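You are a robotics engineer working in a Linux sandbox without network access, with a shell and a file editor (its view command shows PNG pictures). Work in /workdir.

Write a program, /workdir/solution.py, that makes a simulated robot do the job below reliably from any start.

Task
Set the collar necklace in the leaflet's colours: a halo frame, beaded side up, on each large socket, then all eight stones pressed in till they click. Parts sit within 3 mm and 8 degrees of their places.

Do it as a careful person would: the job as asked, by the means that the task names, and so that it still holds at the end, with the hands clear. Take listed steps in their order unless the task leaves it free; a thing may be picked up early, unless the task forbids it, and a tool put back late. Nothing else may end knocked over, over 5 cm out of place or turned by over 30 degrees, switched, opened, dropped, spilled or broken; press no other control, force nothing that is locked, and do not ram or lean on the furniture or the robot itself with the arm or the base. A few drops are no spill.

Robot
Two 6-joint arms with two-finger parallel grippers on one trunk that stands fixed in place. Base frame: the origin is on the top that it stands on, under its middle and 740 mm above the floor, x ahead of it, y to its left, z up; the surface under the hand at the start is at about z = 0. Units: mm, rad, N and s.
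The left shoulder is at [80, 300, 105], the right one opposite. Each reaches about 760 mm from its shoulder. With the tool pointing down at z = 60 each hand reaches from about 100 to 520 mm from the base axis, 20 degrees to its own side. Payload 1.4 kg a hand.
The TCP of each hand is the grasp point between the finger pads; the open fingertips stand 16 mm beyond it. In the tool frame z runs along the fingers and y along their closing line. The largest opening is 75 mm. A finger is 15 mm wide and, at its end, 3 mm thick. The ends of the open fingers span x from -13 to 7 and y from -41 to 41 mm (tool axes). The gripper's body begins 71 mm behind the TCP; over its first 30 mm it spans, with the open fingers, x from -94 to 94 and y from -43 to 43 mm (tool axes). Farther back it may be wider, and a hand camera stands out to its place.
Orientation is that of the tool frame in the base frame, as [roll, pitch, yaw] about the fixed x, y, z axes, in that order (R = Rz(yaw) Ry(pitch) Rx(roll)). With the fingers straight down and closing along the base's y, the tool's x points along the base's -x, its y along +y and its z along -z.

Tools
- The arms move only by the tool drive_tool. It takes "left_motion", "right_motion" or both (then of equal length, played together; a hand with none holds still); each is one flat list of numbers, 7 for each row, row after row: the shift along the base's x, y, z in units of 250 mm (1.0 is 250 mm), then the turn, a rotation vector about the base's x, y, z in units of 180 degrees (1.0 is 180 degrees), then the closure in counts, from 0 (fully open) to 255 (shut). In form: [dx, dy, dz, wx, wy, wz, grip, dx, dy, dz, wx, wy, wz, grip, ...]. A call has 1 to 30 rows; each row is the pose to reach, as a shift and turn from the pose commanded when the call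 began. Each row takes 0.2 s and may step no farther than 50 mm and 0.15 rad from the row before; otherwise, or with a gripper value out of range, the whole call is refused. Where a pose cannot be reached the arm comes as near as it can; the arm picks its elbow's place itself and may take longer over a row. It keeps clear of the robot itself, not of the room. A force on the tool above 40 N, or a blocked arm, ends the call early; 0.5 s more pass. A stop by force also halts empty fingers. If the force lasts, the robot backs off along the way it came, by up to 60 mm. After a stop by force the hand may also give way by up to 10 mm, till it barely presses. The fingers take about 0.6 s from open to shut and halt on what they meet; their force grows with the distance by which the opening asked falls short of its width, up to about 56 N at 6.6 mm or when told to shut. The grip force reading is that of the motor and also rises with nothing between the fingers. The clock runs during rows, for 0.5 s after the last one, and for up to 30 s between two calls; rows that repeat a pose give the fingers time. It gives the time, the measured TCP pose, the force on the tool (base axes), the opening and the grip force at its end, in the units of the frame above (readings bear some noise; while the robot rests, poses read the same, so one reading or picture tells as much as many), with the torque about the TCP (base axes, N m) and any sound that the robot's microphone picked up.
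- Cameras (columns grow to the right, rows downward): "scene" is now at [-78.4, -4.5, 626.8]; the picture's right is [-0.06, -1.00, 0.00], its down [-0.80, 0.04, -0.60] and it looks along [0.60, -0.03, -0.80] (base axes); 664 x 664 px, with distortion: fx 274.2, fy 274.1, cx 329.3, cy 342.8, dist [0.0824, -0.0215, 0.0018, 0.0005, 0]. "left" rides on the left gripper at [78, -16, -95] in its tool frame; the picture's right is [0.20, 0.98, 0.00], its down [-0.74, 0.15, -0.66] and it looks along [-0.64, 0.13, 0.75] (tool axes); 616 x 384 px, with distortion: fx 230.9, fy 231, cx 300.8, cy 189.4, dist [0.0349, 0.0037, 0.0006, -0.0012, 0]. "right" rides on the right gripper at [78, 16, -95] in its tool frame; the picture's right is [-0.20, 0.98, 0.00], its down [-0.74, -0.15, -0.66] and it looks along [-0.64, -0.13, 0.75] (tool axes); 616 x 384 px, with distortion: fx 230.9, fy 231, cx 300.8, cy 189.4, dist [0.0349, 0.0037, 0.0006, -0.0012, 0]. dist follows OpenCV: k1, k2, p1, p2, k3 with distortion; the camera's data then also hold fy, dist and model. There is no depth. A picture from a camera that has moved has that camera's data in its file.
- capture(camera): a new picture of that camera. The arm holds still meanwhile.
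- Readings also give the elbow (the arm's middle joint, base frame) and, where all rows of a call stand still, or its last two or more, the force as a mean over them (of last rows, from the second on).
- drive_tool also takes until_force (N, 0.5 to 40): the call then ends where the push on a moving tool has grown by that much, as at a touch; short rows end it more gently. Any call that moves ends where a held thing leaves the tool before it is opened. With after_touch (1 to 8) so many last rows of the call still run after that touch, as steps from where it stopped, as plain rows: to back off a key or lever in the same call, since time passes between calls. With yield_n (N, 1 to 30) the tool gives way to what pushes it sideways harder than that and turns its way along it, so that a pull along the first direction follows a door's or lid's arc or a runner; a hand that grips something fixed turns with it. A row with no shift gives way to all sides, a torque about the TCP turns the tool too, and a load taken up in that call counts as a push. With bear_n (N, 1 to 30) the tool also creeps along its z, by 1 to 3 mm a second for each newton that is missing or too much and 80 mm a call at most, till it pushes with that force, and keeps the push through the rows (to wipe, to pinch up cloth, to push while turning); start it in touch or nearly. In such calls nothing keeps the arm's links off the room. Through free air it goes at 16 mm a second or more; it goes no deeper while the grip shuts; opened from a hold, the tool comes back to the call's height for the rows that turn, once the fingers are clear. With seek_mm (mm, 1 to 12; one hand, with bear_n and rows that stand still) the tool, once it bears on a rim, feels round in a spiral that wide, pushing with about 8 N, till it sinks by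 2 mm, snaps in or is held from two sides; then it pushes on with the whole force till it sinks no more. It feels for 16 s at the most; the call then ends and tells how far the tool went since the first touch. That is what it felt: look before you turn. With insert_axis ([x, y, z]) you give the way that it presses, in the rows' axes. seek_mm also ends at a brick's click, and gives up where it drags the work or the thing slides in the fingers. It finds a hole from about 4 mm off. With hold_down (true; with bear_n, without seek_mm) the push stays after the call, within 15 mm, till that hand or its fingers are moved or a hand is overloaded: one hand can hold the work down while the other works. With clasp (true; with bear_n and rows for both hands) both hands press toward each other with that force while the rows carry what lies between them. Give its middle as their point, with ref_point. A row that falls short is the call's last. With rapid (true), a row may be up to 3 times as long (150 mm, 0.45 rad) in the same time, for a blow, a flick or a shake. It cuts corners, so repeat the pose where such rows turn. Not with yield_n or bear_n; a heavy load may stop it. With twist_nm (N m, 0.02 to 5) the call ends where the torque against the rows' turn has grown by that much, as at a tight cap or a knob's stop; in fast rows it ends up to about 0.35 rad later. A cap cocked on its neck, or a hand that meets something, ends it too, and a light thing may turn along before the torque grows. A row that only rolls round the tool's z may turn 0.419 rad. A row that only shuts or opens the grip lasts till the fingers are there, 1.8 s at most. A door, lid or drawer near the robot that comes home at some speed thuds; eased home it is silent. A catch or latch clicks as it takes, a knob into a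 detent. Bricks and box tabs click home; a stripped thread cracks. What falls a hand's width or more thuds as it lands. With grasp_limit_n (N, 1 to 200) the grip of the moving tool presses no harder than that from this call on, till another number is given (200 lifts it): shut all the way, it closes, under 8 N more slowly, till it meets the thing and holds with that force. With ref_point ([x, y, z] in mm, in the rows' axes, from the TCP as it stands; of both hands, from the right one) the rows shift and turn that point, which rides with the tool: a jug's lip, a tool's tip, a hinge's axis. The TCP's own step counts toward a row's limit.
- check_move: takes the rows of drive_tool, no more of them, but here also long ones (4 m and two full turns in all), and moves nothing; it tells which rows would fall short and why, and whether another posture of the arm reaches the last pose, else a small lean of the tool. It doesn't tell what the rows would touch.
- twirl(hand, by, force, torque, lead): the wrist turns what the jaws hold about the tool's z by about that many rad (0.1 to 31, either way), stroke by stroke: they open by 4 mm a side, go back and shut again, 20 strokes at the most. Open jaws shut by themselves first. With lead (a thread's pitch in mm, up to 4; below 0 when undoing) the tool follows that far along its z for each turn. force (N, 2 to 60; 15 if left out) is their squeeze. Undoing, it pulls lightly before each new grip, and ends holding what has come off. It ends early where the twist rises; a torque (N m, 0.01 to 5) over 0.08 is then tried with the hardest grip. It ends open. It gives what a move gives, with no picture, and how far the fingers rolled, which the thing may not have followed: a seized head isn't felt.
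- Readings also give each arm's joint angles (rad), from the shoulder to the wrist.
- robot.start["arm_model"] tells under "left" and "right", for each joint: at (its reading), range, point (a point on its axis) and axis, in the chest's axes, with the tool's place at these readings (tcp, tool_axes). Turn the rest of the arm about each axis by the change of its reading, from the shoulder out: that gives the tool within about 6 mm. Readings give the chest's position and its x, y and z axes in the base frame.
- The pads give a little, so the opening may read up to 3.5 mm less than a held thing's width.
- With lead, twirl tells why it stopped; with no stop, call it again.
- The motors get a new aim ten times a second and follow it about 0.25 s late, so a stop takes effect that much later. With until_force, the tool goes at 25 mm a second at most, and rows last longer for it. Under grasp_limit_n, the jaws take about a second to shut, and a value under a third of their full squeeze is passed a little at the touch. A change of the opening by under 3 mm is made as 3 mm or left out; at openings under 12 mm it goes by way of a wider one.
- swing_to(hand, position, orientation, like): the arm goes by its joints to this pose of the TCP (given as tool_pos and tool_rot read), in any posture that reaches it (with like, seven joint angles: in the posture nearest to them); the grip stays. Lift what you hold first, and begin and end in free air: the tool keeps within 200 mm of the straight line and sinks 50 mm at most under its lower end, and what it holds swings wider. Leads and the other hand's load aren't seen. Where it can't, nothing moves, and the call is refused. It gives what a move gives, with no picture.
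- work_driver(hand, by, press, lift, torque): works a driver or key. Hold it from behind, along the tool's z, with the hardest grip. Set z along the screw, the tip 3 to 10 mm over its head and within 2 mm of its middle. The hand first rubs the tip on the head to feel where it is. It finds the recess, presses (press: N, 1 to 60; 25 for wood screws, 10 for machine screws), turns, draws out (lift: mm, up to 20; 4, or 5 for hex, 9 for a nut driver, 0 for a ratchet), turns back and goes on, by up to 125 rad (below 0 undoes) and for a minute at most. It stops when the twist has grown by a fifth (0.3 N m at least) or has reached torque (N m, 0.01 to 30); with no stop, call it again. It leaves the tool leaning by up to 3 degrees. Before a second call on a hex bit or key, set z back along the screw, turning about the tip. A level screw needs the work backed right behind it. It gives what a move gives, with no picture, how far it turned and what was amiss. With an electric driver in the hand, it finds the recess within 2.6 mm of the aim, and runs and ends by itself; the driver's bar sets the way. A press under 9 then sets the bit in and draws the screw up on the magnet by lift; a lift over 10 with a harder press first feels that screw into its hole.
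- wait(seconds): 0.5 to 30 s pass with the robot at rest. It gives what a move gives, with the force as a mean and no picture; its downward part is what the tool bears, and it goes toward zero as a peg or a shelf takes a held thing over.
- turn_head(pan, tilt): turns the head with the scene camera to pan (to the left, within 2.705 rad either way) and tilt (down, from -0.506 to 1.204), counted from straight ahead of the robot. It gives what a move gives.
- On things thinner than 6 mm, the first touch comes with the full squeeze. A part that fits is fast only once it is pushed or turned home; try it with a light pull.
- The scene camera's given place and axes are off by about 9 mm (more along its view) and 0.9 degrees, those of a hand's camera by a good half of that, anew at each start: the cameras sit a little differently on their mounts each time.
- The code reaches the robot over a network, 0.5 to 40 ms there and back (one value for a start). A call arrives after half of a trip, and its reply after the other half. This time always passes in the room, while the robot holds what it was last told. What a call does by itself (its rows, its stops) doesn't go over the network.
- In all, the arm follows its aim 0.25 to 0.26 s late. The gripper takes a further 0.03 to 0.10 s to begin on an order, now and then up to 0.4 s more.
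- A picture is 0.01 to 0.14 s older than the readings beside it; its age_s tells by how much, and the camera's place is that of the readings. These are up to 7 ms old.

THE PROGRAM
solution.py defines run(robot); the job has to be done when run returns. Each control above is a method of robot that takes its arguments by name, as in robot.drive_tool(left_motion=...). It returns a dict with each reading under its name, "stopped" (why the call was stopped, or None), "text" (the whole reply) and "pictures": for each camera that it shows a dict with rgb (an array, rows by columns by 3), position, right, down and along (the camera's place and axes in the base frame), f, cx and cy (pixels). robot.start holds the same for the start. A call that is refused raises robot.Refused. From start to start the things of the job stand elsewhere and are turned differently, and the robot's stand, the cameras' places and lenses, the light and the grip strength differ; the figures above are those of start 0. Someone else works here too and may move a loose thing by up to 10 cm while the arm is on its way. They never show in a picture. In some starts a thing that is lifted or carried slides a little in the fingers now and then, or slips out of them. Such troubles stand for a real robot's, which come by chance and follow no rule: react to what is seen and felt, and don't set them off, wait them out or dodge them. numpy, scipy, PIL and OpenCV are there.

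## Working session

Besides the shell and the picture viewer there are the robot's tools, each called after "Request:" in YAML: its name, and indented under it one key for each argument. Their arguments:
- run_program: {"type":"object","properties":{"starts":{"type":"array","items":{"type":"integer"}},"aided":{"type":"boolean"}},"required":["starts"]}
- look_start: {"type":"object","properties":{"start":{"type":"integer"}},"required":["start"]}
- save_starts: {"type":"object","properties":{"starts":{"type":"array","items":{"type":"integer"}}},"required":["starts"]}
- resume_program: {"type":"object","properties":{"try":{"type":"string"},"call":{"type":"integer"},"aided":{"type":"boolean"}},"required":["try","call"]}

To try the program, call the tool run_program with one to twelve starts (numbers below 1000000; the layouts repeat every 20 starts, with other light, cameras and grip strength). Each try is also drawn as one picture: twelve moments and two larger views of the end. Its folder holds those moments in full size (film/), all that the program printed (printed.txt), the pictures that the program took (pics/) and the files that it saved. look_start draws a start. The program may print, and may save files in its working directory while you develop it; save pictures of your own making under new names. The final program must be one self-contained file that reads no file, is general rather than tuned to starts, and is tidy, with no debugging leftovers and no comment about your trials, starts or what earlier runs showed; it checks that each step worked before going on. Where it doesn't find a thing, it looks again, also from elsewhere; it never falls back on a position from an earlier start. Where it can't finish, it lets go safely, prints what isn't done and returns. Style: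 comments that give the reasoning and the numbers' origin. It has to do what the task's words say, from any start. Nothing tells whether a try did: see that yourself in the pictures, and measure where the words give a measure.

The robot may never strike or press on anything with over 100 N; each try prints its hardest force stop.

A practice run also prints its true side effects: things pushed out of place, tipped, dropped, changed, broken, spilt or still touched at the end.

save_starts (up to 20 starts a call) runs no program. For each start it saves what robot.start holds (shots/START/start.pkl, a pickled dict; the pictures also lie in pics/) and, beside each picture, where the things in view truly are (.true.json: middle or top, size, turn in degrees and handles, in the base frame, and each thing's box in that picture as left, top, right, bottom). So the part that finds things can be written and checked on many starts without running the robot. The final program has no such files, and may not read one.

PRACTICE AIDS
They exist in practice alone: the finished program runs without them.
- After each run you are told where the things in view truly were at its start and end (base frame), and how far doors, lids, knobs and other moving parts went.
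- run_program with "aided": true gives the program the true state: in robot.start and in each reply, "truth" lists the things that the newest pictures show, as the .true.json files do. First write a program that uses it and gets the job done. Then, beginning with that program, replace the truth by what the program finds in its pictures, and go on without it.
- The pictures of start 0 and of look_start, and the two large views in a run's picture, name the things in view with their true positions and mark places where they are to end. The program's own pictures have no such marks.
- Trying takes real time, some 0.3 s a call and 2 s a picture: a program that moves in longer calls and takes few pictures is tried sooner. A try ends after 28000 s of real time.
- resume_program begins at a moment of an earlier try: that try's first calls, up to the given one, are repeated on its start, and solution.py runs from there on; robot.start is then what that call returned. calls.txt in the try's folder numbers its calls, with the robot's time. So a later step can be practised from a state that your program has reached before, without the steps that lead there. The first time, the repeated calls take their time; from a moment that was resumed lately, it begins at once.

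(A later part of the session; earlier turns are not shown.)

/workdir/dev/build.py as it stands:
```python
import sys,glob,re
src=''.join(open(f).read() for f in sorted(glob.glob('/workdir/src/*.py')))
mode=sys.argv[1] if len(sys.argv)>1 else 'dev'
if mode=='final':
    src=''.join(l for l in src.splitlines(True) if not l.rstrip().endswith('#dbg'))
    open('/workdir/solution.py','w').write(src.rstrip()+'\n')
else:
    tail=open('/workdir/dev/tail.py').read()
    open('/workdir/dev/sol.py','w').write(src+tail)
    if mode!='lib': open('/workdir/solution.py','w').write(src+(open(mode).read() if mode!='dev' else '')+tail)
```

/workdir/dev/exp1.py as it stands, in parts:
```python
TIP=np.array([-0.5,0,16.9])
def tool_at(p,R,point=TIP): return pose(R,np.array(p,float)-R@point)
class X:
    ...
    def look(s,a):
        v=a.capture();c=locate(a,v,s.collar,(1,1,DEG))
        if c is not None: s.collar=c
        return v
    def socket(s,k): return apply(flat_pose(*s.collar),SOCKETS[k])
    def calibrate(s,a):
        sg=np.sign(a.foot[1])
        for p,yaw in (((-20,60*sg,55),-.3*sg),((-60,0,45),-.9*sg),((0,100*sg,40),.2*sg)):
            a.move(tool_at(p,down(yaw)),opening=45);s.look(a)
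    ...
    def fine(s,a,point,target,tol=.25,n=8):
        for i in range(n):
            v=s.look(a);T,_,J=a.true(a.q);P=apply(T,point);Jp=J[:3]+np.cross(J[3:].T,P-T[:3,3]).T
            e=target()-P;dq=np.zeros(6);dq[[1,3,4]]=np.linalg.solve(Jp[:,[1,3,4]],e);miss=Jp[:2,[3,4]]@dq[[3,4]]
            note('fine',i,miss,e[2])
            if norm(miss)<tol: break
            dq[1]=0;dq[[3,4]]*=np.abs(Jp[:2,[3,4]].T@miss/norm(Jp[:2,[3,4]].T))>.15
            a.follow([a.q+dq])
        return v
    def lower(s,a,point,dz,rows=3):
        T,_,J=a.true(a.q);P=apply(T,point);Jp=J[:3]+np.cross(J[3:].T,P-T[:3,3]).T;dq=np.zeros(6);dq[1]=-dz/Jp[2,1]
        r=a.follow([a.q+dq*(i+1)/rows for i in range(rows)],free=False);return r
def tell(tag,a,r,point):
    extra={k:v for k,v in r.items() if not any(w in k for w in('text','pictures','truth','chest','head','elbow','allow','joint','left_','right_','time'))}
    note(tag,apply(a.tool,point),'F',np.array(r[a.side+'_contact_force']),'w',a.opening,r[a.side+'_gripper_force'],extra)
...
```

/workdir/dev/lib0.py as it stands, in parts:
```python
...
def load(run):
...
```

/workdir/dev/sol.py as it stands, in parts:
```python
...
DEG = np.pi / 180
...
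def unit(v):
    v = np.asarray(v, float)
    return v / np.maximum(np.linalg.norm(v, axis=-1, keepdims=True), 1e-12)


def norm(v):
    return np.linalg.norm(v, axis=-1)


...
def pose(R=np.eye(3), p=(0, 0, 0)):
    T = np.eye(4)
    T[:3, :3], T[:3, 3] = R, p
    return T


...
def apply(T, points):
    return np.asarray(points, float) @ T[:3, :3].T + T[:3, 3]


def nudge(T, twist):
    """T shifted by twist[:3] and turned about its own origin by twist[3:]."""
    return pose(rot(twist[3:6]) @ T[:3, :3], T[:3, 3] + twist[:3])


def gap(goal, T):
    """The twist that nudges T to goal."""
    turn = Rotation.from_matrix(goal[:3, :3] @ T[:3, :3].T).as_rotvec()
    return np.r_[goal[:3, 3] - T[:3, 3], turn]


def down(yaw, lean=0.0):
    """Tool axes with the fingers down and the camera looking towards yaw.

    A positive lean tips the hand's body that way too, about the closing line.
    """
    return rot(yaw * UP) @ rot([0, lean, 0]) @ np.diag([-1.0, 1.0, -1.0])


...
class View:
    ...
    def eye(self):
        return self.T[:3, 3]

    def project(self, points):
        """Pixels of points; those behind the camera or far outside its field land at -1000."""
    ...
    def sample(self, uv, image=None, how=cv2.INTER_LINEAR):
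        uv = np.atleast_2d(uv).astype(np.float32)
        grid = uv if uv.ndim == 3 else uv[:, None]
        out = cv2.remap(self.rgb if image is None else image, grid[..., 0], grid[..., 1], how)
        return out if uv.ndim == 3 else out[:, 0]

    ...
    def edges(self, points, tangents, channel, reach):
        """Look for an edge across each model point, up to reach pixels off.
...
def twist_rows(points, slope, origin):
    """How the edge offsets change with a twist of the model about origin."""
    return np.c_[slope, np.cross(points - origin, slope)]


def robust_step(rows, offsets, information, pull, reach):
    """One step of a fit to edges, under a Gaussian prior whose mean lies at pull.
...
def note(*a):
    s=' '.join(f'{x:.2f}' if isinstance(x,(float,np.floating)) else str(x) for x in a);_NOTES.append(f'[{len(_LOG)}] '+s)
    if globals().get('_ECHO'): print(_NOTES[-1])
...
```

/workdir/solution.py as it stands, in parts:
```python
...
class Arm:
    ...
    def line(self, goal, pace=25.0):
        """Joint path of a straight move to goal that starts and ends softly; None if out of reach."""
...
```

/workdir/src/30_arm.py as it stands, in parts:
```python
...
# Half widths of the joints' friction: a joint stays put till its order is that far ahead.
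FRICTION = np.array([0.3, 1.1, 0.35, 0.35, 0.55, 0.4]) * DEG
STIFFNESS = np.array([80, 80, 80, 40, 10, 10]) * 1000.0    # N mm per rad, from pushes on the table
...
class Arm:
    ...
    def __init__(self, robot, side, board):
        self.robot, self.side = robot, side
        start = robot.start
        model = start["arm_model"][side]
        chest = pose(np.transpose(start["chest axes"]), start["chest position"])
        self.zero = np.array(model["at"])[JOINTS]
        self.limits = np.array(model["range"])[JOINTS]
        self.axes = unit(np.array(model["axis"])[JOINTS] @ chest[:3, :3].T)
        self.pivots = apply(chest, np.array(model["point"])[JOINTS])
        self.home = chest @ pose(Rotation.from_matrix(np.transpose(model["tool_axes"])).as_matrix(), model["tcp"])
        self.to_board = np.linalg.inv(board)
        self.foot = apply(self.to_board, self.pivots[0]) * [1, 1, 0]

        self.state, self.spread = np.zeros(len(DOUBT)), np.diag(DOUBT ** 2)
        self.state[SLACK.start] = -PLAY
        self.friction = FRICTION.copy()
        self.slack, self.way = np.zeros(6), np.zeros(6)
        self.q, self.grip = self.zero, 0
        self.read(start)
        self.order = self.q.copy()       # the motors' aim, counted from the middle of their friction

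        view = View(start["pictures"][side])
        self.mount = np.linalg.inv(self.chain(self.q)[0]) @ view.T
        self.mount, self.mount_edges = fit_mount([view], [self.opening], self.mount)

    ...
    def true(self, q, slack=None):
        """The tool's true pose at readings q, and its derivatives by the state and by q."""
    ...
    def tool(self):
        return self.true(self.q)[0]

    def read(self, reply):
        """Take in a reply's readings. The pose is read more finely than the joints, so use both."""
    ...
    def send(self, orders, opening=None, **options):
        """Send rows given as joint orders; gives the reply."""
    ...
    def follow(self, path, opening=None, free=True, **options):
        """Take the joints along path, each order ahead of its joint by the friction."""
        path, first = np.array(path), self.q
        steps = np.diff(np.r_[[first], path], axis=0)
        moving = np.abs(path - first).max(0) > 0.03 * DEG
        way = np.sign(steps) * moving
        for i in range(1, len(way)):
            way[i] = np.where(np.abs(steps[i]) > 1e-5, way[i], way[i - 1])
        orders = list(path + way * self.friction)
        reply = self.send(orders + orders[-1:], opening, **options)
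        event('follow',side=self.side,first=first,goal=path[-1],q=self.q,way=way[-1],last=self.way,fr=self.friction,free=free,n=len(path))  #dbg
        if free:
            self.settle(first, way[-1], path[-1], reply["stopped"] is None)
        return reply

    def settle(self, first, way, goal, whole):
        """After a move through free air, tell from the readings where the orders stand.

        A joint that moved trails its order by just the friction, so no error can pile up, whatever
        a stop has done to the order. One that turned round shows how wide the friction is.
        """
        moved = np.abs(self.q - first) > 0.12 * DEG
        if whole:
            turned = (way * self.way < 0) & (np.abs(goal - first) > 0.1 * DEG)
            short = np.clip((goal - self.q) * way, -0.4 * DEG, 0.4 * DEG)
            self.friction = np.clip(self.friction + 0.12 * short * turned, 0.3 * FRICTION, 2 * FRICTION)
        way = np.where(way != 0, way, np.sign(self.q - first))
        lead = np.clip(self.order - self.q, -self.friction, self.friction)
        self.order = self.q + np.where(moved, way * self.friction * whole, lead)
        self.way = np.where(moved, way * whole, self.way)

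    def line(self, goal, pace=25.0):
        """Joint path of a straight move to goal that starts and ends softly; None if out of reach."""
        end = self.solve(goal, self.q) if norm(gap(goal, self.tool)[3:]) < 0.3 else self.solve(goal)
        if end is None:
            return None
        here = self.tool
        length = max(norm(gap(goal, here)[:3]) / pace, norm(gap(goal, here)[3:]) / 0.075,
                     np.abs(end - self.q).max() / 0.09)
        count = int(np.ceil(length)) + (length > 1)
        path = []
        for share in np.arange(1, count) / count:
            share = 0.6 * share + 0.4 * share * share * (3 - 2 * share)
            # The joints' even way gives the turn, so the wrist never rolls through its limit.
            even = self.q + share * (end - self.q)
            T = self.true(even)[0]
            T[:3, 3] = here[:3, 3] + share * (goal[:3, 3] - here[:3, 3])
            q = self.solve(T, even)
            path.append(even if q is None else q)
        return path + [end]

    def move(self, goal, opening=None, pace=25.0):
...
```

```bash
cd /workdir; head -50 runs/007_start7/notes.txt | cut -c1-200; cat > dev/fol.py <<'E'
import pickle,sys,numpy as np
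np.set_printoptions(precision=2,suppress=True,linewidth=200)
for i,k,e in pickle.load(open(f'/workdir/runs/{sys.argv[1]}/ev.pkl','rb'))[:int(sys.argv[2])]:
    if k=='follow': print(i,e['n'],'want',np.degrees(e['goal']-e['first']),'err',np.degrees(e['q']-e['goal']),'rev',(e['way']*e['last']<0)*1)
E
python3 dev/fol.py 007_start7 90
```

```text
[9] reach 1 [-0.92 -0.34  0.09]
[13] reach 2 [0.12 0.19 0.26]
[15] reach 1 [-0.22  0.18 -0.5 ]
[16] closed [  19.73 -135.1    13.11] F [-0.1 -0.2  1.3] w 26.70 54.10 {'stopped': None}
[17] held [-0.68 -0.1  15.06]
[19] lifted [  18.95 -134.42   36.13] F [-3.3 -1.3 -2.9] w 26.70 53.80 {'stopped': None}
[23] reach 2 [ 1.01 -0.44 -0.47]
[29] reach 3 [0.21 0.42 0.28]
[30] fine 0 [0.43 0.29] -3.27
[32] fine 1 [-0.11 -0.24] -3.18
[34] fine 2 [0.48 0.4 ] -3.35
[36] fine 3 [-0.29 -0.28] -3.23
[38] fine 4 [0.24 0.29] -3.40
[40] fine 5 [-0.69 -0.61] -3.22
[42] fine 6 [1.06 1.26] -3.80
[44] fine 7 [0.37 0.7 ] -3.71
[47] low [-42.33 -36.1   14.08] F [-1.3 -1.6 -0.1] w 26.70 54.10 {'stopped': None}
[47] [1.48 1.35 0.08] [30.14  0.24  0.  ]
[49] low [-42.53 -36.37  12.94] F [-1.  -0.8  0.8] w 26.70 53.70 {'stopped': None}
[49] [ 1.27  1.09 -1.06] [30.16  0.21 -0.  ]
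[51] low [-42.91 -36.9   12.3 ] F [-2.2 -1.3  2.6] w 26.70 54.10 {'stopped': None}
[51] [ 0.88  0.61 -1.7 ] [30.17  0.15 -0.  ]
[53] low [-43.15 -37.18  11.91] F [-2.6 -2.8  2.6] w 26.70 54.10 {'stopped': None}
[53] [ 0.7   0.36 -2.09] [30.12  0.12 -0.  ]
[56] open [-43.21 -37.29  12.05] F [-0.3 -0.4 -0.1] w 35.70 0.00 {'stopped': None}
[61] reach 1 [-0.45  0.49  1.07]
[67] reach 3 [-0.07 -0.63 -0.65]
[75] reach 4 [-2.31 -0.55 -1.62]
[76] closed [  17.37 -191.62   12.26] F [-1.2 -1.   0.9] w 27.00 54.10 {'stopped': None}
[77] held [-3.21 -0.07 14.04]
[79] lifted [  20.68 -190.95   36.62] F [ 0.   0.4 -1.8] w 27.00 54.00 {'stopped': None}
[83] reach 2 [0.03 0.35 1.58]
[91] reach 4 [-0.76  0.67  2.64]
[92] fine 0 [2.93 0.23] -5.64
[94] fine 1 [1.79 1.49] -5.54
[96] fine 2 [-0.63 -0.63] -5.03
[98] fine 3 [-0.46 -0.14] -4.99
[100] fine 4 [ 0.35 -0.42] -5.05
[102] fine 5 [-0.07  0.1 ] -4.89
[104] low [-17.83 -67.39  13.02] F [-1.1 -1.5  1.1] w 26.90 54.20 {'stopped': None}
[104] [ 0.8  -0.36 -0.98] [30.24  0.05 -0.  ]
[106] low [-17.81 -67.44  12.97] F [-1.8 -1.   3. ] w 26.90 53.90 {'stopped': None}
[106] [ 0.81 -0.32 -1.03] [30.26 -0.05 -0.  ]
[108] low [-17.84 -67.41  13.02] F [-2.5 -2.7  3.9] w 26.90 53.60 {'stopped': None}
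[108] [ 0.82 -0.33 -0.98] [30.2   0.01 -0.  ]
[110] low [-17.82 -67.45  13.02] F [-2.1 -2.9  2.9] w 26.90 54.00 {'stopped': None}
[110] [ 0.78 -0.32 -0.98] [30.24 -0.02 -0.  ]
[113] open [-17.64 -67.25  13.18] F [ 0.  -0.1  1.8] w 35.90 0.00 {'stopped': None}
[116] Traceback (most recent call last):
  File "solution.py", line 733, in run
1 12 want [ 40.65  -3.46  15.34 -13.85   0.39  23.98] err [0.15 0.42 0.22 0.13 0.21 0.08] rev [0 0 0 0 0 0]
3 10 want [ 13.75   6.1   -7.39   1.08  -2.89 -22.94] err [-0.27  0.13 -0.11  0.13 -0.75 -0.19] rev [0 0 0 1 1 1]
5 16 want [-23.84  -9.52  14.75  -5.52   0.73  39.42] err [ 0.27 -0.39 -0.98  0.61  0.49  0.12] rev [1 1 1 1 0 1]
7 1 want [-0.    0.28  1.47 -1.86  0.   -0.  ] err [ 0.09  0.52  0.07 -0.28  0.09  0.1 ] rev [0 1 0 0 0 0]
8 8 want [ -3.64   1.78  -3.24   2.04  -0.77 -32.15] err [0.   0.34 0.06 0.42 0.42 0.26] rev [0 0 1 1 1 1]
10 1 want [-0.06  0.74  2.65 -3.81 -0.16 -0.37] err [-0.05 -0.3   0.2  -0.39 -0.25 -0.14] rev [0 0 1 1 1 0]
12 1 want [ 0.44  0.27 -0.17  0.41  0.19  0.18] err [ 0.02 -0.17  0.14 -0.21  0.19  0.42] rev [1 0 1 1 1 1]
14 1 want [-0.05  0.63  1.04 -1.59 -0.11 -0.42] err [-0.16  0.24 -0.17  0.22 -0.18 -0.08] rev [1 0 0 1 1 1]
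18 4 want [ 0.08 -1.51 -2.57  3.72  0.19  0.45] err [-0.06 -0.76  0.49 -0.21 -0.27 -0.18] rev [0 1 1 1 0 1]
20 6 want [18.09  2.49 -2.95  0.96  0.22 18.1 ] err [ 0.19  0.58 -0.22  0.03 -0.36 -0.28] rev [1 1 0 0 0 0]
22 1 want [-0.37 -0.67  0.15 -0.14  0.27  0.36] err [-0.13  0.08 -0.14  0.07  0.26  0.13] rev [1 1 1 1 1 0]
24 1 want [ 0.45  0.9   2.75 -3.66 -0.33 -0.11] err [-0.01 -0.4  -0.04 -0.08 -0.13 -0.09] rev [1 1 1 1 1 1]
26 1 want [0.07 0.4  0.01 0.13 0.14 0.09] err [ 0.06  0.47 -0.07  0.15  0.05  0.03] rev [0 0 0 1 1 1]
28 1 want [-0.43 -0.5   0.03 -0.12  0.09 -0.04] err [ 0.   -0.09  0.02 -0.14 -0.12 -0.02] rev [1 1 0 1 0 0]
31 1 want [ 0.    0.    0.   -0.11  0.    0.  ] err [ 0.1   0.   -0.   -0.11 -0.01  0.02] rev [0 0 0 0 0 0]
33 1 want [0.   0.   0.   0.06 0.   0.  ] err [-0.04 -0.02 -0.01  0.24 -0.04 -0.05] rev [0 0 0 1 0 0]
35 1 want [ 0.    0.    0.   -0.14  0.    0.  ] err [ 0.08  0.02  0.01 -0.18  0.06  0.07] rev [0 0 0 1 0 0]
37 1 want [0.   0.   0.   0.09 0.   0.  ] err [-0.06 -0.01 -0.04  0.22 -0.01 -0.03] rev [0 0 0 1 0 0]
39 1 want [ 0.    0.    0.   -0.08  0.    0.  ] err [ 0.11  0.03  0.   -0.3   0.02 -0.  ] rev [0 0 0 1 0 0]
41 1 want [0.   0.   0.   0.21 0.   0.  ] err [ 0.02 -0.02 -0.06  0.51  0.01  0.  ] rev [0 0 0 1 0 0]
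43 1 want [ 0.    0.    0.   -0.37  0.    0.  ] err [0.03 0.01 0.   0.09 0.07 0.04] rev [0 0 0 1 0 0]
45 1 want [ 0.    0.    0.   -0.17 -0.07  0.  ] err [-0.06 -0.02 -0.02 -0.04 -0.15 -0.06] rev [0 0 0 0 1 0]
46 3 want [0.   0.54 0.   0.   0.   0.  ] err [ 0.08  0.15 -0.02 -0.3   0.19  0.04] rev [0 1 0 0 0 0]
48 3 want [0.   0.54 0.   0.   0.   0.  ] err [-0.1  -0.34  0.01 -0.09  0.02  0.01] rev [0 1 0 0 0 0]
50 3 want [0.   0.54 0.   0.   0.   0.  ] err [-0.   -0.42  0.01  0.1   0.01 -0.  ] rev [0 1 0 0 0 0]
52 3 want [0.   0.54 0.   0.   0.   0.  ] err [ 0.02 -0.26 -0.28  0.37  0.01  0.01] rev [0 1 0 0 0 0]
54 1 want [0. 0. 0. 0. 0. 0.] err [ 0.   -0.09  0.02  0.04 -0.    0.  ] rev [0 0 0 0 0 0]
57 5 want [-0.04 -2.06 -3.01  4.42 -0.04 -0.01] err [ 0.05 -0.46 -0.07 -0.45  0.36 -0.07] rev [1 0 1 1 1 0]
59 1 want [-0.   -0.02 -0.06  0.08  0.   -0.  ] err [-0.17  0.04 -0.07  0.14 -0.09 -0.03] rev [0 0 0 0 0 0]
60 8 want [-26.23  -6.45   9.29  -1.88  -0.12 -26.23] err [ 0.29  0.14 -0.02  0.27  0.49  0.23] rev [0 1 0 0 0 0]
62 1 want [-0.29  1.06  2.66 -3.73 -0.5  -0.24] err [ 0.02  0.61 -0.23 -0.06 -0.33 -0.34] rev [0 0 1 1 1 0]
64 1 want [-0.04 -0.69  0.22  0.03  0.53  0.38] err [-0.02 -0.56  0.25 -0.02 -0.28  0.07] rev [0 1 0 0 1 1]
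66 1 want [ 0.02  0.61 -0.36  0.02  0.33 -0.1 ] err [ 0.11  0.05  0.2  -0.13  0.11  0.03] rev [0 1 1 0 0 1]
68 1 want [ 0.24  0.51  1.06 -1.57 -0.26 -0.03] err [-0.07  0.12 -0.14 -0.18  0.09  0.05] rev [0 0 1 0 1 0]
70 1 want [ 0.08 -0.18  0.15  0.27 -0.12 -0.04] err [-0.04 -0.23  0.3  -0.06  0.01 -0.05] rev [0 1 0 1 0 1]
72 1 want [ 0.02  0.21 -0.39  0.09  0.04  0.07] err [-0.13 -0.   -0.26  0.02  0.16 -0.  ] rev [0 1 1 0 1 0]
74 1 want [ 0.02  0.04  0.4  -0.02 -0.08  0.  ] err [ 0.03  0.04  0.4  -0.15 -0.24 -0.03] rev [0 0 1 0 1 0]
78 4 want [ 0.32 -1.87 -2.28  3.49  0.25  0.03] err [-0.35 -0.2  -0.36  0.42 -0.03  0.19] rev [1 1 1 1 0 0]
80 7 want [20.8   6.51 -8.41  2.06 -0.32 20.27] err [-0.28  0.    0.72 -0.41 -0.06 -0.23] rev [0 1 0 0 1 0]
82 1 want [ 0.27 -0.11 -0.74  0.41  0.14  0.28] err [ 0.06  0.08 -0.61  0.57  0.01 -0.03] rev [0 1 0 0 0 0]
84 1 want [-0.43  0.83  3.24 -4.26 -0.07  0.02] err [ 0.11 -0.4   0.2  -0.29 -0.09 -0.04] rev [1 0 1 1 1 0]
86 1 want [-0.07  0.43 -0.22  0.36  0.05  0.03] err [-0.18  0.49  0.18  0.02  0.17  0.02] rev [0 0 1 1 1 0]
88 1 want [ 0.56 -0.55 -0.19 -0.1  -0.16 -0.02] err [-0.07  0.09 -0.38  0.08 -0.17  0.01] rev [1 1 1 1 1 0]
90 1 want [ 0.03 -0.14  0.48 -0.02  0.18 -0.  ] err [ 0.17 -0.62  0.18 -0.12  0.04 -0.01] rev [0 0 1 0 1 0]
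93 1 want [ 0.    0.    0.   -0.53  0.55  0.  ] err [ 0.    0.08 -0.05  0.6   0.12  0.11] rev [0 0 0 0 0 0]
```

```bash
cd /workdir; cat > /tmp/t.py <<'E'
import pickle,numpy as np,cv2
st,L=pickle.load(open('runs/005_start7/log.pkl','rb'))
C=[(r['cmd'],r['time_s']) for t,r in L if t=='go' and r['cmd'][0]=='right']
tags=[c[0][3] for c in C];print([(t,tags.count(t)) for t in dict.fromkeys(tags)])
qc=np.degrees([c[0][1] for c in C]);q=np.degrees([c[0][2] for c in C])
im=np.full((1500,1900,3),255,'u1');n=len(q);a=14
for j in range(6):
    m=np.median(qc[a:,j]);X=(np.arange(n)-a)*1880/(n-a)
    for k in range(-2,3): cv2.line(im,(0,125+250*j+k*45),(1900,125+250*j+k*45),(220,220,220))
    for y,c in ((qc,(255,0,0)),(q,(0,0,255))):
        P=np.c_[X,125+250*j-(y[:,j]-m)*45].astype('i4')[a:n-4];cv2.polylines(im,[P],False,c)
        for p in P: cv2.circle(im,tuple(map(int,p)),2,c,-1)
cv2.imwrite('/tmp/a.png',im)
E
python3 /tmp/t.py; grep -n "def run" -A32 runs/005_start7/solution.py | cut -c1-220
```

```text
[('go', 24), ('j0', 32), ('j1', 32), ('j2', 32), ('j3', 32), ('j4', 32), ('j5', 32)]
44:def run(robot):
45-    A=Arm(robot,'right');B=Arm(robot,'left')
46-    for a,sg in((A,-1),(B,1)):
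47-        a.go([330,sg*380,90],Rdown(sg*.3))
48-        for g in (0,50,100,150,200,230,255,0): a.rows([a.qc]*4,g);a.cap()
49-    if robot.start['head pan, tilt'][1]>1.08 and abs(robot.start['head pan, tilt'][0])<.01:
50-        A.go([330,-30,80],Rdown(.6));q0=A.qc.copy()
51-        for j in range(6):
52-            u=[.003,.003,.003,.006,.006,.006][j]
53-            for k in list(range(1,9))+list(range(7,-9,-1))+list(range(-7,1)):
54-                A.rows([q0+np.eye(6)[j]*u*k],tag=f'j{j}')
55-        A.go([330,-380,90],Rdown());A.go([330,-380,35],Rdown(),g=255,hold=3)
56-        for f in (3,6,10):
57-            r=A.go([330,-380,0],Rdown(),step=3,hold=0,until_force=f);show(r);A.cap()
58-            A.qc=A.q.copy();show(A.rows([A.qc]*3));show(A.go([330,-380,35],Rdown()));print(np.degrees(A.qc-A.q))
59-        # one hand's fingers seen by the other's camera
60-        A.go([330,-60,100],Rdown(0),g=100);B.go([330,300,110],Rdown(-1.4));B.go([330,60,90],Rdown(-1.57,-.7),g=0);B.cap()
61-        A.go([330,-60,100],Rdown(.8),g=100);B.cap()
62-        A.go([330,-60,100],Rdown(-.5),g=100);B.cap()
63-    pickle.dump((robot.start,LOG),open('log.pkl','wb'))
```

View /tmp/a.png

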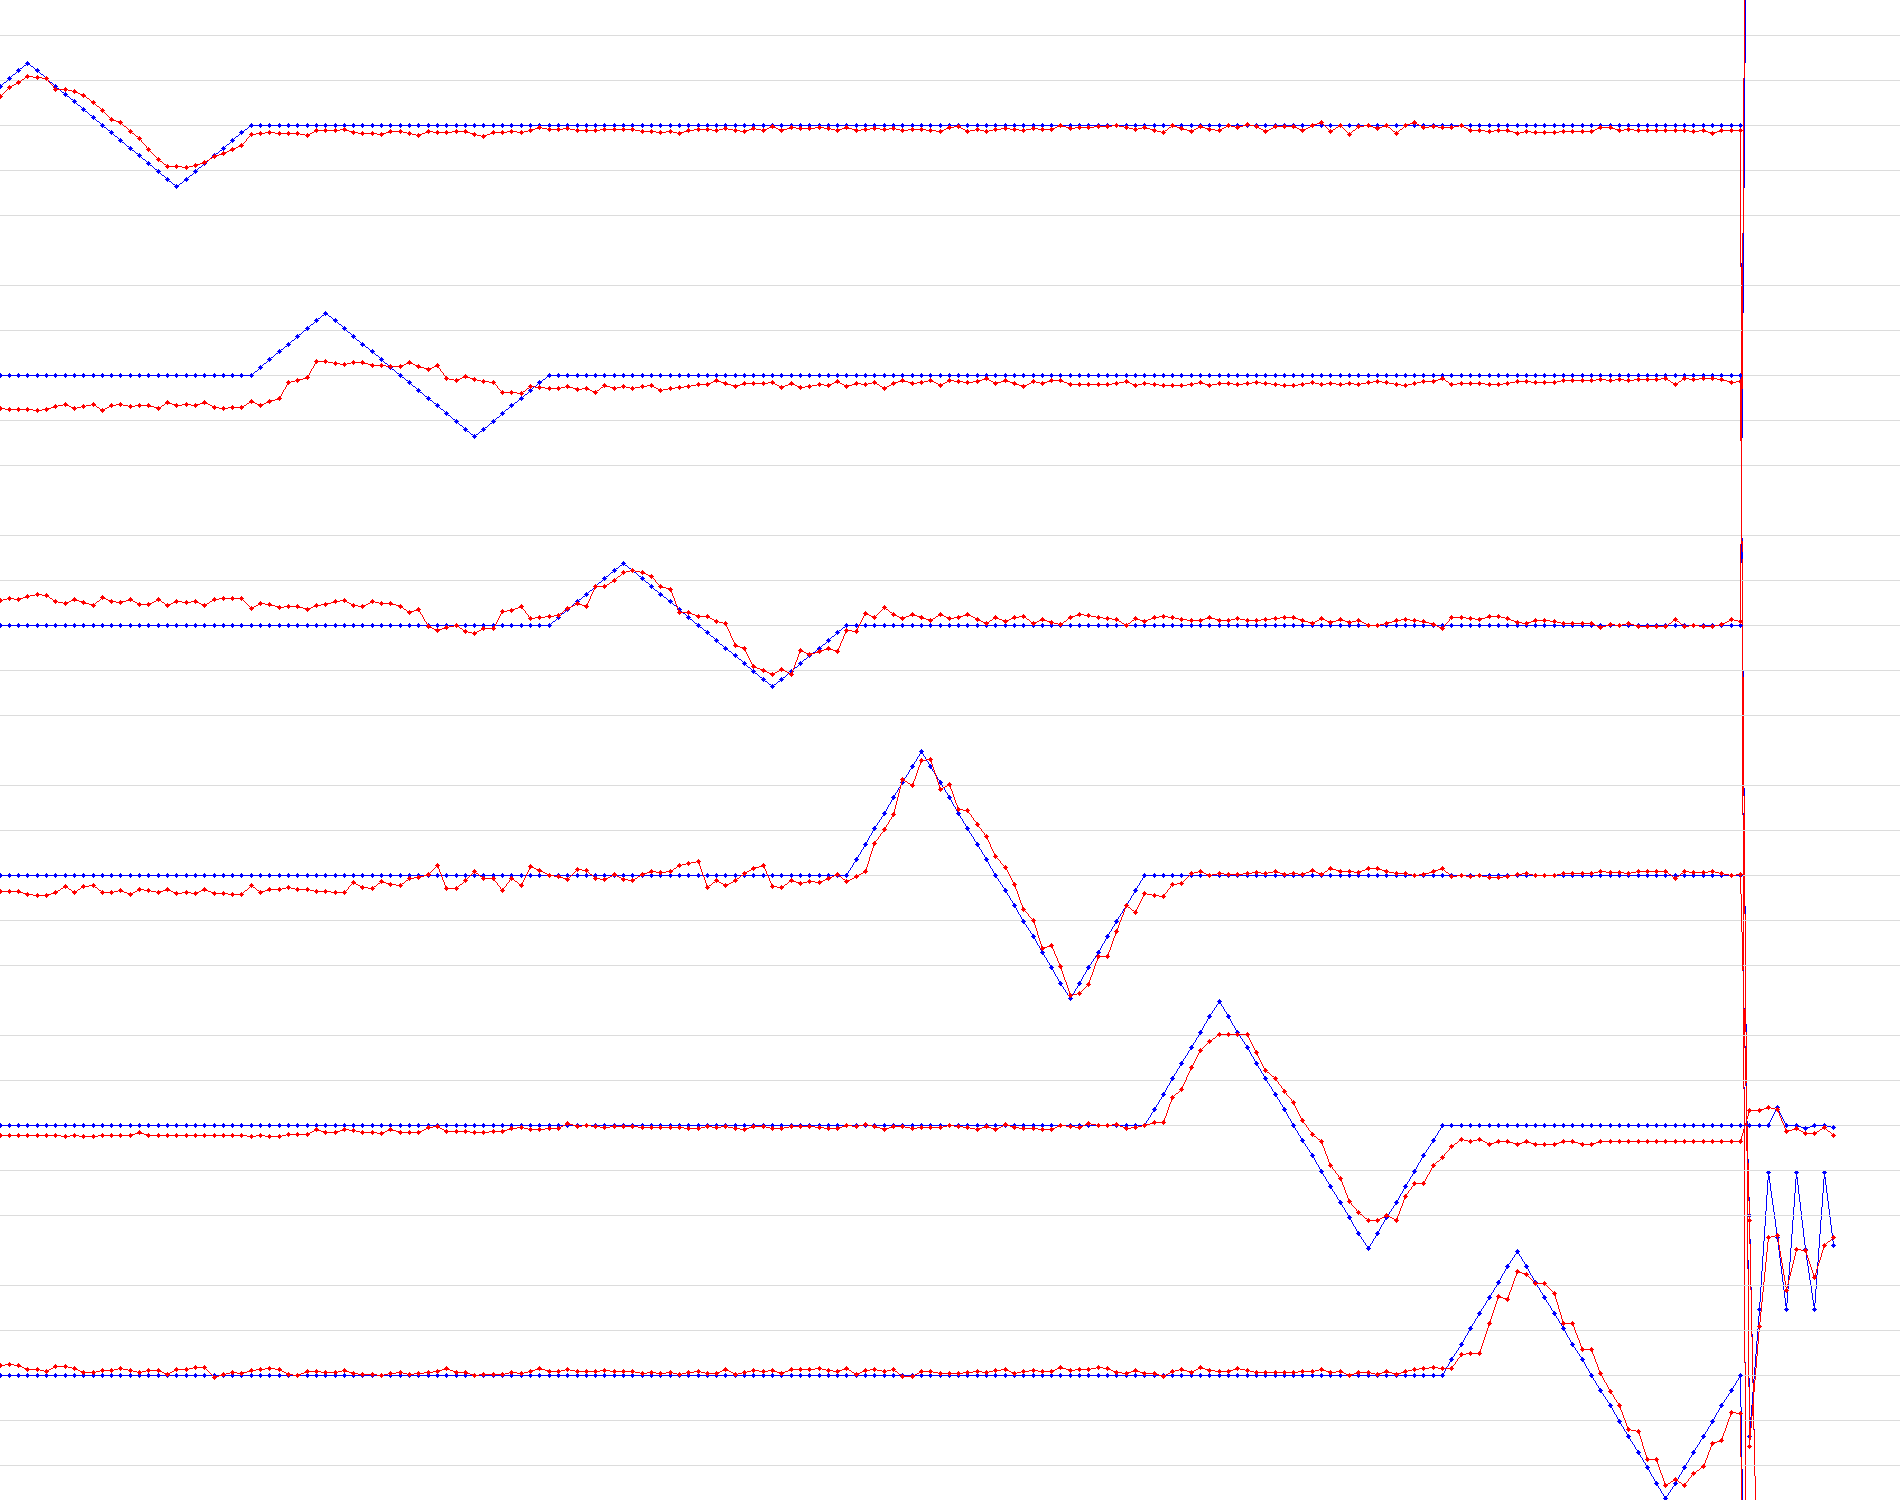

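```bash
cd /workdir; python3 - <<'E'
s=open('src/30_arm.py').read()
s=s.replace("FRICTION = np.array([0.3, 1.1, 0.35, 0.35, 0.55, 0.4]) * DEG","FRICTION = np.array([0.22, 0.85, 0.25, 0.2, 0.4, 0.3]) * DEG")
a=s.index("    def settle(");b=s.index("    def line(")
s=s[:a]+'''    def settle(self, first, way, whole):
        """After a move through free air, tell from the readings where the orders stand.

        A joint that moved trails its order by about the friction, so no error can pile up, whatever
        a stop has done to the order. Joints land some 0.2 degrees at random, so a short move's
        lesson is taken only in part.
        """
        moved = np.abs(self.q - first)
        lead = np.clip(self.order - self.q, -FRICTION, FRICTION)
        lead = np.where((moved > 0.12 * DEG) & (way != 0), way * FRICTION, lead) * whole
        trust = np.where(moved > 2 * DEG, 0.75, 0.45) if whole else 1.0
        self.order += trust * (self.q + lead - self.order)

'''+s[b:]
s=s.replace('self.settle(first, way[-1], path[-1], reply["stopped"] is None)','self.settle(first, way[-1], reply["stopped"] is None)')
s=s.replace("way * self.friction","way * FRICTION").replace("        self.friction = FRICTION.copy()\n","").replace("self.slack, self.way = np.zeros(6), np.zeros(6)","self.slack = np.zeros(6)").replace("last=self.way,fr=self.friction,","last=self.slack,")
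open('src/30_arm.py','w').write(s)
s=open('dev/exp1.py').read()
s=s[:s.index('def run(')]
s=s.replace("dq[1]=0;dq[[3,4]]*=np.abs(Jp[:2,[3,4]].T@miss/norm(Jp[:2,[3,4]].T))>.15","dq[1]=0;dq[[3,4]]*=.8*(np.abs(dq[[3,4]])*norm(Jp[:2,[3,4]].T)>.15)")
s+='''
def outline(c,a,eye,R,h,n=24):
    v=unit(c-eye);u1=unit(np.cross(v,a));u2=np.cross(u1,v);t=np.arange(n)*2*np.pi/n
    d=np.outer(np.cos(t),u1)+np.outer(np.sin(t),u2);ax=d@a;r=d-np.outer(ax,a)
    p=(R*R*r+h*h*np.outer(ax,a))/np.sqrt(R*R*norm(r)**2+h*h*ax**2)[:,None]
    p=np.where((ax>0)[:,None],p,R*unit(r))
    return c+p,np.cross(d,v)
def fit(v,c,big,sz=.05,st=.002):
    col=np.median(v.sample(v.project(c+np.array([[0,0,2],[2,0,1],[-2,0,1],[0,2,1],[0,-2,1]]))),0);ch=unit(col-col.mean());T0=pose(np.eye(3),c);T=T0
    for reach in (5,3,2):
        P,tt=outline(T[:3,3],T[:3,2],v.eye,*((8.8,4) if big else (5.6,3.3)));o,sl,s=v.edges(P,tt,ch,reach)
        d,_,rest=robust_step(twist_rows(P,sl,T[:3,3]),o,np.diag(np.array([3,3,sz,st,st,.01])**-2.),gap(T0,T),reach);T=nudge(T,d)
    return T[:3,3],T[:3,2],((s>0)&(np.abs(rest)<.6)).sum()
def run(robot):
    x=X(robot);a=x.arms['right'];x.calibrate(a)
    for p,big,k,offs in (((-68,-66),1,3,((2,0),(0,2),(-1.3,0),(0,-1.3),(0,0))),((-142,-66),0,6,((2,0),(0,1.3),(-1.3,0),(0,0)))):
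        R=down(.3);z0=8 if big else 12;c=np.r_[p,z0+9.]
        a.move(tool_at(np.r_[apply(a.tool,TIP)[:2],42],a.tool[:3,:3]))
        x.reach(a,np.r_[p,40],R,tol=2,opening=30 if big else 24)
        c,ax,n=fit(x.look(a),c,big);note('stone',c,n)
        x.reach(a,c+[0,0,6],R,tol=1);c,ax,n=fit(x.look(a),c,big);note('stone',c,n);x.reach(a,c-[0,0,3.5],R,tol=.7)
        r=a.send([a.order]*4,opening=0);tell('closed',a,r,TIP);v=x.look(a);c,ax,n=fit(v,c,big);note('stone',c,n,fit(v,c,big,3,.2))
        held=apply(np.linalg.inv(a.tool),c-[0,0,9]);note('held',held);axis=a.tool[2,:3].copy()
        a.move(tool_at(np.r_[p,30],R,held),pace=8);v=x.look(a);tell('lifted',a,a.reply,held);c=apply(a.tool,held+9*axis);note(c,fit(v,c,big),fit(v,c,big,3,.2))
        x.reach(a,x.socket(k)+[0,0,16],R,held,tol=3)
        for off in offs:
            note('== off',off);x.reach(a,x.socket(k)+np.r_[off,2.5],R,held,tol=1)
            v=x.fine(a,held,lambda:x.socket(k)+np.r_[off,0],tol=.35);c=apply(a.tool,held+9*axis);note(c,fit(v,c,big))
            for i in range(4):
                r=x.lower(a,held,3);x.look(a);tell('low',a,r,held);note('   rel',apply(a.tool,held)-x.socket(k))
        q0=a.q.copy();Jm=a.true(q0)[2]
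        for f in (6,10,14,18,22,26,30):
            r=a.send([q0-Jm[2]*f/STIFFNESS+[0,FRICTION[1],0,0,0,0]]*3);v=x.look(a);tell(f'press{f}',a,r,held);c=apply(a.tool,held+9*axis);note('   rel',apply(a.tool,held)-x.socket(k),fit(v,c,big,1)[0]-x.socket(k))
        a.send([a.q]*2);r=a.send([a.order]*3,opening=28 if big else 21);x.look(a);tell('open',a,r,held)
        a.move(tool_at(apply(a.tool,TIP)+[0,0,25],R),pace=8);x.look(a)
'''
open('dev/exp2.py','w').write(s)
E
python3 dev/build.py dev/exp2.py
```

```text
(no output)
```

Request:
run_program:
  starts: [7]

```text
start 7: the program ran to its end; ended at 96 s after 165 calls; force stops 0; side effects: nk snap3 is still touched; picture: runs/008_start7/film.png
truly, at the start (base frame, mm): gold halo frame middle [337.0, 133.0, 17.0], turned -90.0 degrees; black halo frame middle [337.0, 189.0, 17.0], turned -90.0 degrees; gold halo frame middle [337.0, -193.0, 17.0], turned -90.0 degrees; black halo frame middle [337.0, -137.0, 17.0], turned -90.0 degrees; gold halo frame middle [281.0, 189.0, 17.0], turned -90.0 degrees; teal snap stone middle [444.0, 22.0, 15.0], turned 51.0 degrees; pink snap stone middle [431.0, 117.0, 15.0], turned 57.0 degrees; purple snap stone middle [348.0, -65.0, 17.0], turned 49.0 degrees; pink snap stone middle [249.0, -68.0, 15.0], turned 131.0 degrees; teal snap stone middle [187.0, -17.0, 15.0], turned 64.0 degrees; white mini snap middle [189.0, 195.0, 14.0], turned 14.0 degrees; red mini snap middle [175.0, -68.0, 18.0], turned -178.0 degrees; white mini snap middle [415.0, -205.0, 14.0], turned -136.0 degrees; necklace project board middle [317.0, -2.0, 9.0], turned -90.0 degrees; collar necklace middle [313.0, -2.0, 11.0], turned -90.0 degrees; necklace leaflet middle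 [587.0, -2.0, 133.0], turned -90.0 degrees
truly, at the end (base frame, mm): gold halo frame middle [337.0, 133.0, 17.0], turned -90.0 degrees; black halo frame middle [337.0, 189.0, 17.0], turned -90.0 degrees; gold halo frame middle [337.0, -193.0, 17.0], turned -90.0 degrees; black halo frame middle [337.0, -137.0, 17.0], turned -90.0 degrees; gold halo frame middle [281.0, 189.0, 17.0], turned -90.0 degrees; teal snap stone middle [444.0, 22.0, 15.0], turned 51.0 degrees; pink snap stone middle [431.0, 117.0, 15.0], turned 57.0 degrees; pink snap stone middle [272.0, -41.0, 17.0], turned 131.0 degrees; teal snap stone middle [187.0, -17.0, 15.0], turned 64.0 degrees; white mini snap middle [189.0, 195.0, 14.0], turned 14.0 degrees; red mini snap middle [175.0, -68.0, 18.0], turned -178.0 degrees; white mini snap middle [415.0, -205.0, 14.0], turned -136.0 degrees; collar necklace middle [312.0, -3.0, 11.0], turned -90.0 degrees; necklace project board middle [317.0, -2.0, 9.0], turned -90.0 degrees; necklace leaflet middle [587.0, -2.0, 133.0], turned -90.0 degrees
Traceback (most recent call last):
  File "solution.py", line 749, in run
    try: _run(_Spy(robot))
         ~~~~^^^^^^^^^^^^^
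  File "solution.py", line 725, in run
    a.send([a.q]*2);r=a.send([a.order]*3,opening=28 if big else 21);x.look(a);tell('open',a,r,held)
    ~~~~~~^^^^^^^^^
  File "solution.py", line 460, in send
    reply = self.robot.drive_tool(**{self.side + "_motion": rows}, **options)
  File "solution.py", line 741, in f
    r=getattr(s._r,n)(**k);c=dict(r)
Refused: row 1 steps farther than a row can; nothing moved

calls 164 real s 112 cpu 4
```

```bash
cd /workdir; cut -c1-190 runs/008_start7/notes.txt | sed "s/{'stopped': None}//; s/array//g; s/np.int64//g" | grep -v "\] low"
```

```text
[9] reach 1 [ 1.27 -1.26 -0.13]
[10] stone [-68.2 -65.8  17. ] 22
[16] reach 3 [-0.14  0.2   0.03]
[17] stone [-68.21 -65.76  17.  ] 23
[25] reach 4 [-0.29 -0.51  0.  ]
[26] closed [-68.48 -66.16  13.58] F [-1.4 -0.5 -0.7] w 18.40 54.10 
[27] stone [-68.13 -65.95  17.  ] 7 (([-68.21, -66.38,  17.53]), ([-0.07,  0.04,  1.  ]), (8))
[27] held [-0.79  0.12 22.51]
[29] lifted [-67.41 -65.53  30.81] F [-0.7 -0.3 -0.9] w 18.40 54.50 
[29] [-67.45 -65.56  39.81] (([-67.51, -65.67,  39.81]), ([0., 0., 1.]), (6)) (([-67.75, -65.57,  40.65]), ([-0.09, -0.04,  0.99]), (10))
[31] reach 1 [-0.8 -0.8 -1.9]
[31] == off (2, 0)
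[39] reach 4 [ 0.05 -0.08  0.76]
[40] fine 0 [0.57 0.77] -3.26
[42] fine 1 [0.06 0.22] -2.43
[42] [-41.48 -37.13  25.43] (([-41.46, -37.11,  25.43]), ([-0., -0.,  1.]), (8))
[44]    rel [ 1.81 -0.3  -0.7 ]
[46]    rel [ 1.78 -0.33 -0.71]
[48]    rel [ 1.77 -0.32 -0.72]
[50]    rel [ 1.75 -0.32 -0.72]
[50] == off (0, 2)
[56] reach 3 [0.1  0.54 0.81]
[57] fine 0 [0.5  0.03] -3.31
[59] fine 1 [ 0.11 -0.4 ] -3.27
[61] fine 2 [-0.37  0.33] -3.21
[63] fine 3 [-0.49  0.12] -3.17
[65] fine 4 [ 0.19 -0.51] -3.31
[67] fine 5 [-0.6   0.22] -3.24
[69] fine 6 [ 0.13 -0.49] -3.31
[71] fine 7 [-0.65  0.25] -3.27
[72] [-43.26 -34.47  26.29] (([-42.67, -35.29,  26.29]), ([0., 0., 1.]), (7))
[74]    rel [-0.35  2.12 -0.75]
[76]    rel [-0.7  -0.18 -2.67]
[78]    rel [-0.7  -0.15 -2.65]
[80]    rel [-0.74 -0.15 -2.6 ]
[80] == off (-1.3, 0)
[88] reach 4 [-0.29 -0.76 -0.14]
[89] fine 0 [0.75 1.25] -2.36
[91] fine 1 [0.23 0.34] -2.28
[93] fine 2 [-0.64 -0.61] -2.08
[95] fine 3 [-0.57 -0.51] -2.07
[97] fine 4 [0.07 0.29] -2.20
[97] [-45.07 -36.44  25.2 ] (([-45.12, -36.45,  25.2 ]), ([-0., -0.,  1.]), (7))
[99]    rel [-1.27 -0.2   0.41]
[101]    rel [-0.2  -0.13 -1.77]
[103]    rel [-0.41 -0.32 -2.66]
[105]    rel [-0.44 -0.33 -2.65]
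[105] == off (0, -1.3)
[111] reach 3 [-0.3   0.02  0.5 ]
[112] fine 0 [0.82 0.6 ] -2.99
[114] fine 1 [0.5  0.89] -2.11
[116] fine 2 [0.43 0.62] -2.08
[118] fine 3 [-0.13  0.44] -2.00
[120] fine 4 [-0.14  0.45] -2.00
[122] fine 5 [-0.16  0.45] -2.01
[124] fine 6 [-0.18  0.44] -2.01
[126] fine 7 [-0.22  0.43] -2.01
[127] [-45.53 -37.95  25.15] (([-45.11, -38.38,  25.15]), ([-0., -0.,  1.]), (9))
[129]    rel [-0.88  0.11 -1.52]
[131]    rel [-0.82  0.13 -2.68]
[133]    rel [-0.81  0.11 -2.72]
[135]    rel [-0.82  0.06 -2.7 ]
[135] == off (0, 0)
[139] reach 2 [-0.1  -0.36 -0.02]
[140] fine 0 [0.6  0.78] -2.48
[142] fine 1 [-0.17 -0.07] -2.34
[142] [-44.33 -37.7   25.34] (([-44.46, -37.61,  25.34]), ([ 0., -0.,  1.]), (10))
[144]    rel [-0.07 -0.22 -0.27]
[146]    rel [-0.49 -0.33 -2.59]
[148]    rel [-0.51 -0.32 -2.62]
[150]    rel [-0.51 -0.33 -2.59]
[152] press6 [-45.35 -38.75  11.08] F [-1.3 -2.4  6.3] w 18.40 54.40 
[152]    rel [-0.46 -0.22 -2.92] [-0.5  -0.12  6.49]
[154] press10 [-45.4  -38.79  10.88] F [-0.3 -0.2  9.7] w 18.40 54.30 
[154]    rel [-0.52 -0.24 -3.12] [-0.16 -0.15  5.63]
[156] press14 [-45.35 -38.82  10.63] F [ 1.   1.  13.9] w 18.40 54.00 
[156]    rel [-0.5  -0.2  -3.37] [-0.25 -0.12  5.6 ]
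[158] press18 [-45.33 -38.49   9.94] F [ 1.6  1.  17. ] w 18.40 54.10 {'stopped': None, 'heard': 'snap'}
[158]    rel [-0.48  0.06 -4.06] [-0.35  0.07  5.02]
[160] press22 [-45.35 -38.49   9.93] F [ 0.2  1.7 19.8] w 18.40 54.00 
[160]    rel [-0.48  0.06 -4.07] [-0.25  0.15  5.03]
[162] press26 [-45.38 -38.62   9.86] F [ 1.2  1.7 23.8] w 18.40 53.30 
[162]    rel [-0.48  0.06 -4.14] [-0.45  0.21  5.23]
[164] press30 [-45.37 -38.83   9.73] F [ 0.7  1.7 26. ] w 18.40 53.90 
[164]    rel [-0.46  0.06 -4.27] [-0.16  0.01  4.6 ]
[164] Traceback (most recent call last):
  File "solution.py", line 749, in run
    try: _run(_Spy(robot))
         ~~~~^^^^^^^^^^^^^
  File "solution.py", line 725, in run
    a.send([a.q]*2);r=a.send([a.order]*3,opening=28 if big else 21);x.look(a);tell('open',a,r,held)
    ~~~~~~^^^^^^^^^
  File "solution.py", line 460, in send
    reply = self.robot.drive_tool(**{self.side + "_motion": rows}, **options)
  File "solution.py", line 741, in f
    r=getattr(s._r,n)(**k);c=dict(r)
           ~~~~~~~~~~~~^^
Refused: row 1 steps farther than a row can; nothing moved
```

```bash
cd /workdir; ls runs/008_start7/pics/*.png | wc -l; python3 - <<'E'
import cv2,numpy as np
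def crop(run,f,S=480):
    im=cv2.imread(f'runs/{run}/pics/{f:03d}_right.png')[::-1,::-1]
    return cv2.resize(im[150:280,255:385],(S,S),interpolation=cv2.INTER_CUBIC)
a=[crop('008_start7',i) for i in (25,27,29,42,50,150,156,160)]+[crop('007_start7',i) for i in (15,17,44,53,56,58,102,113)]
cv2.imwrite('/tmp/a.png',np.vstack([np.hstack(a[i:i+4]) for i in (0,4,8,12)]))
E
```

```text
87[ WARN:0@0.007] global loadsave.cpp:275 findDecoder imread_('runs/008_start7/pics/025_right.png'): can't open/read file: check file path/integrity
Traceback (most recent call last):
  File "<stdin>", line 5, in <module>
  File "<stdin>", line 3, in crop
TypeError: 'NoneType' object is not subscriptable
```

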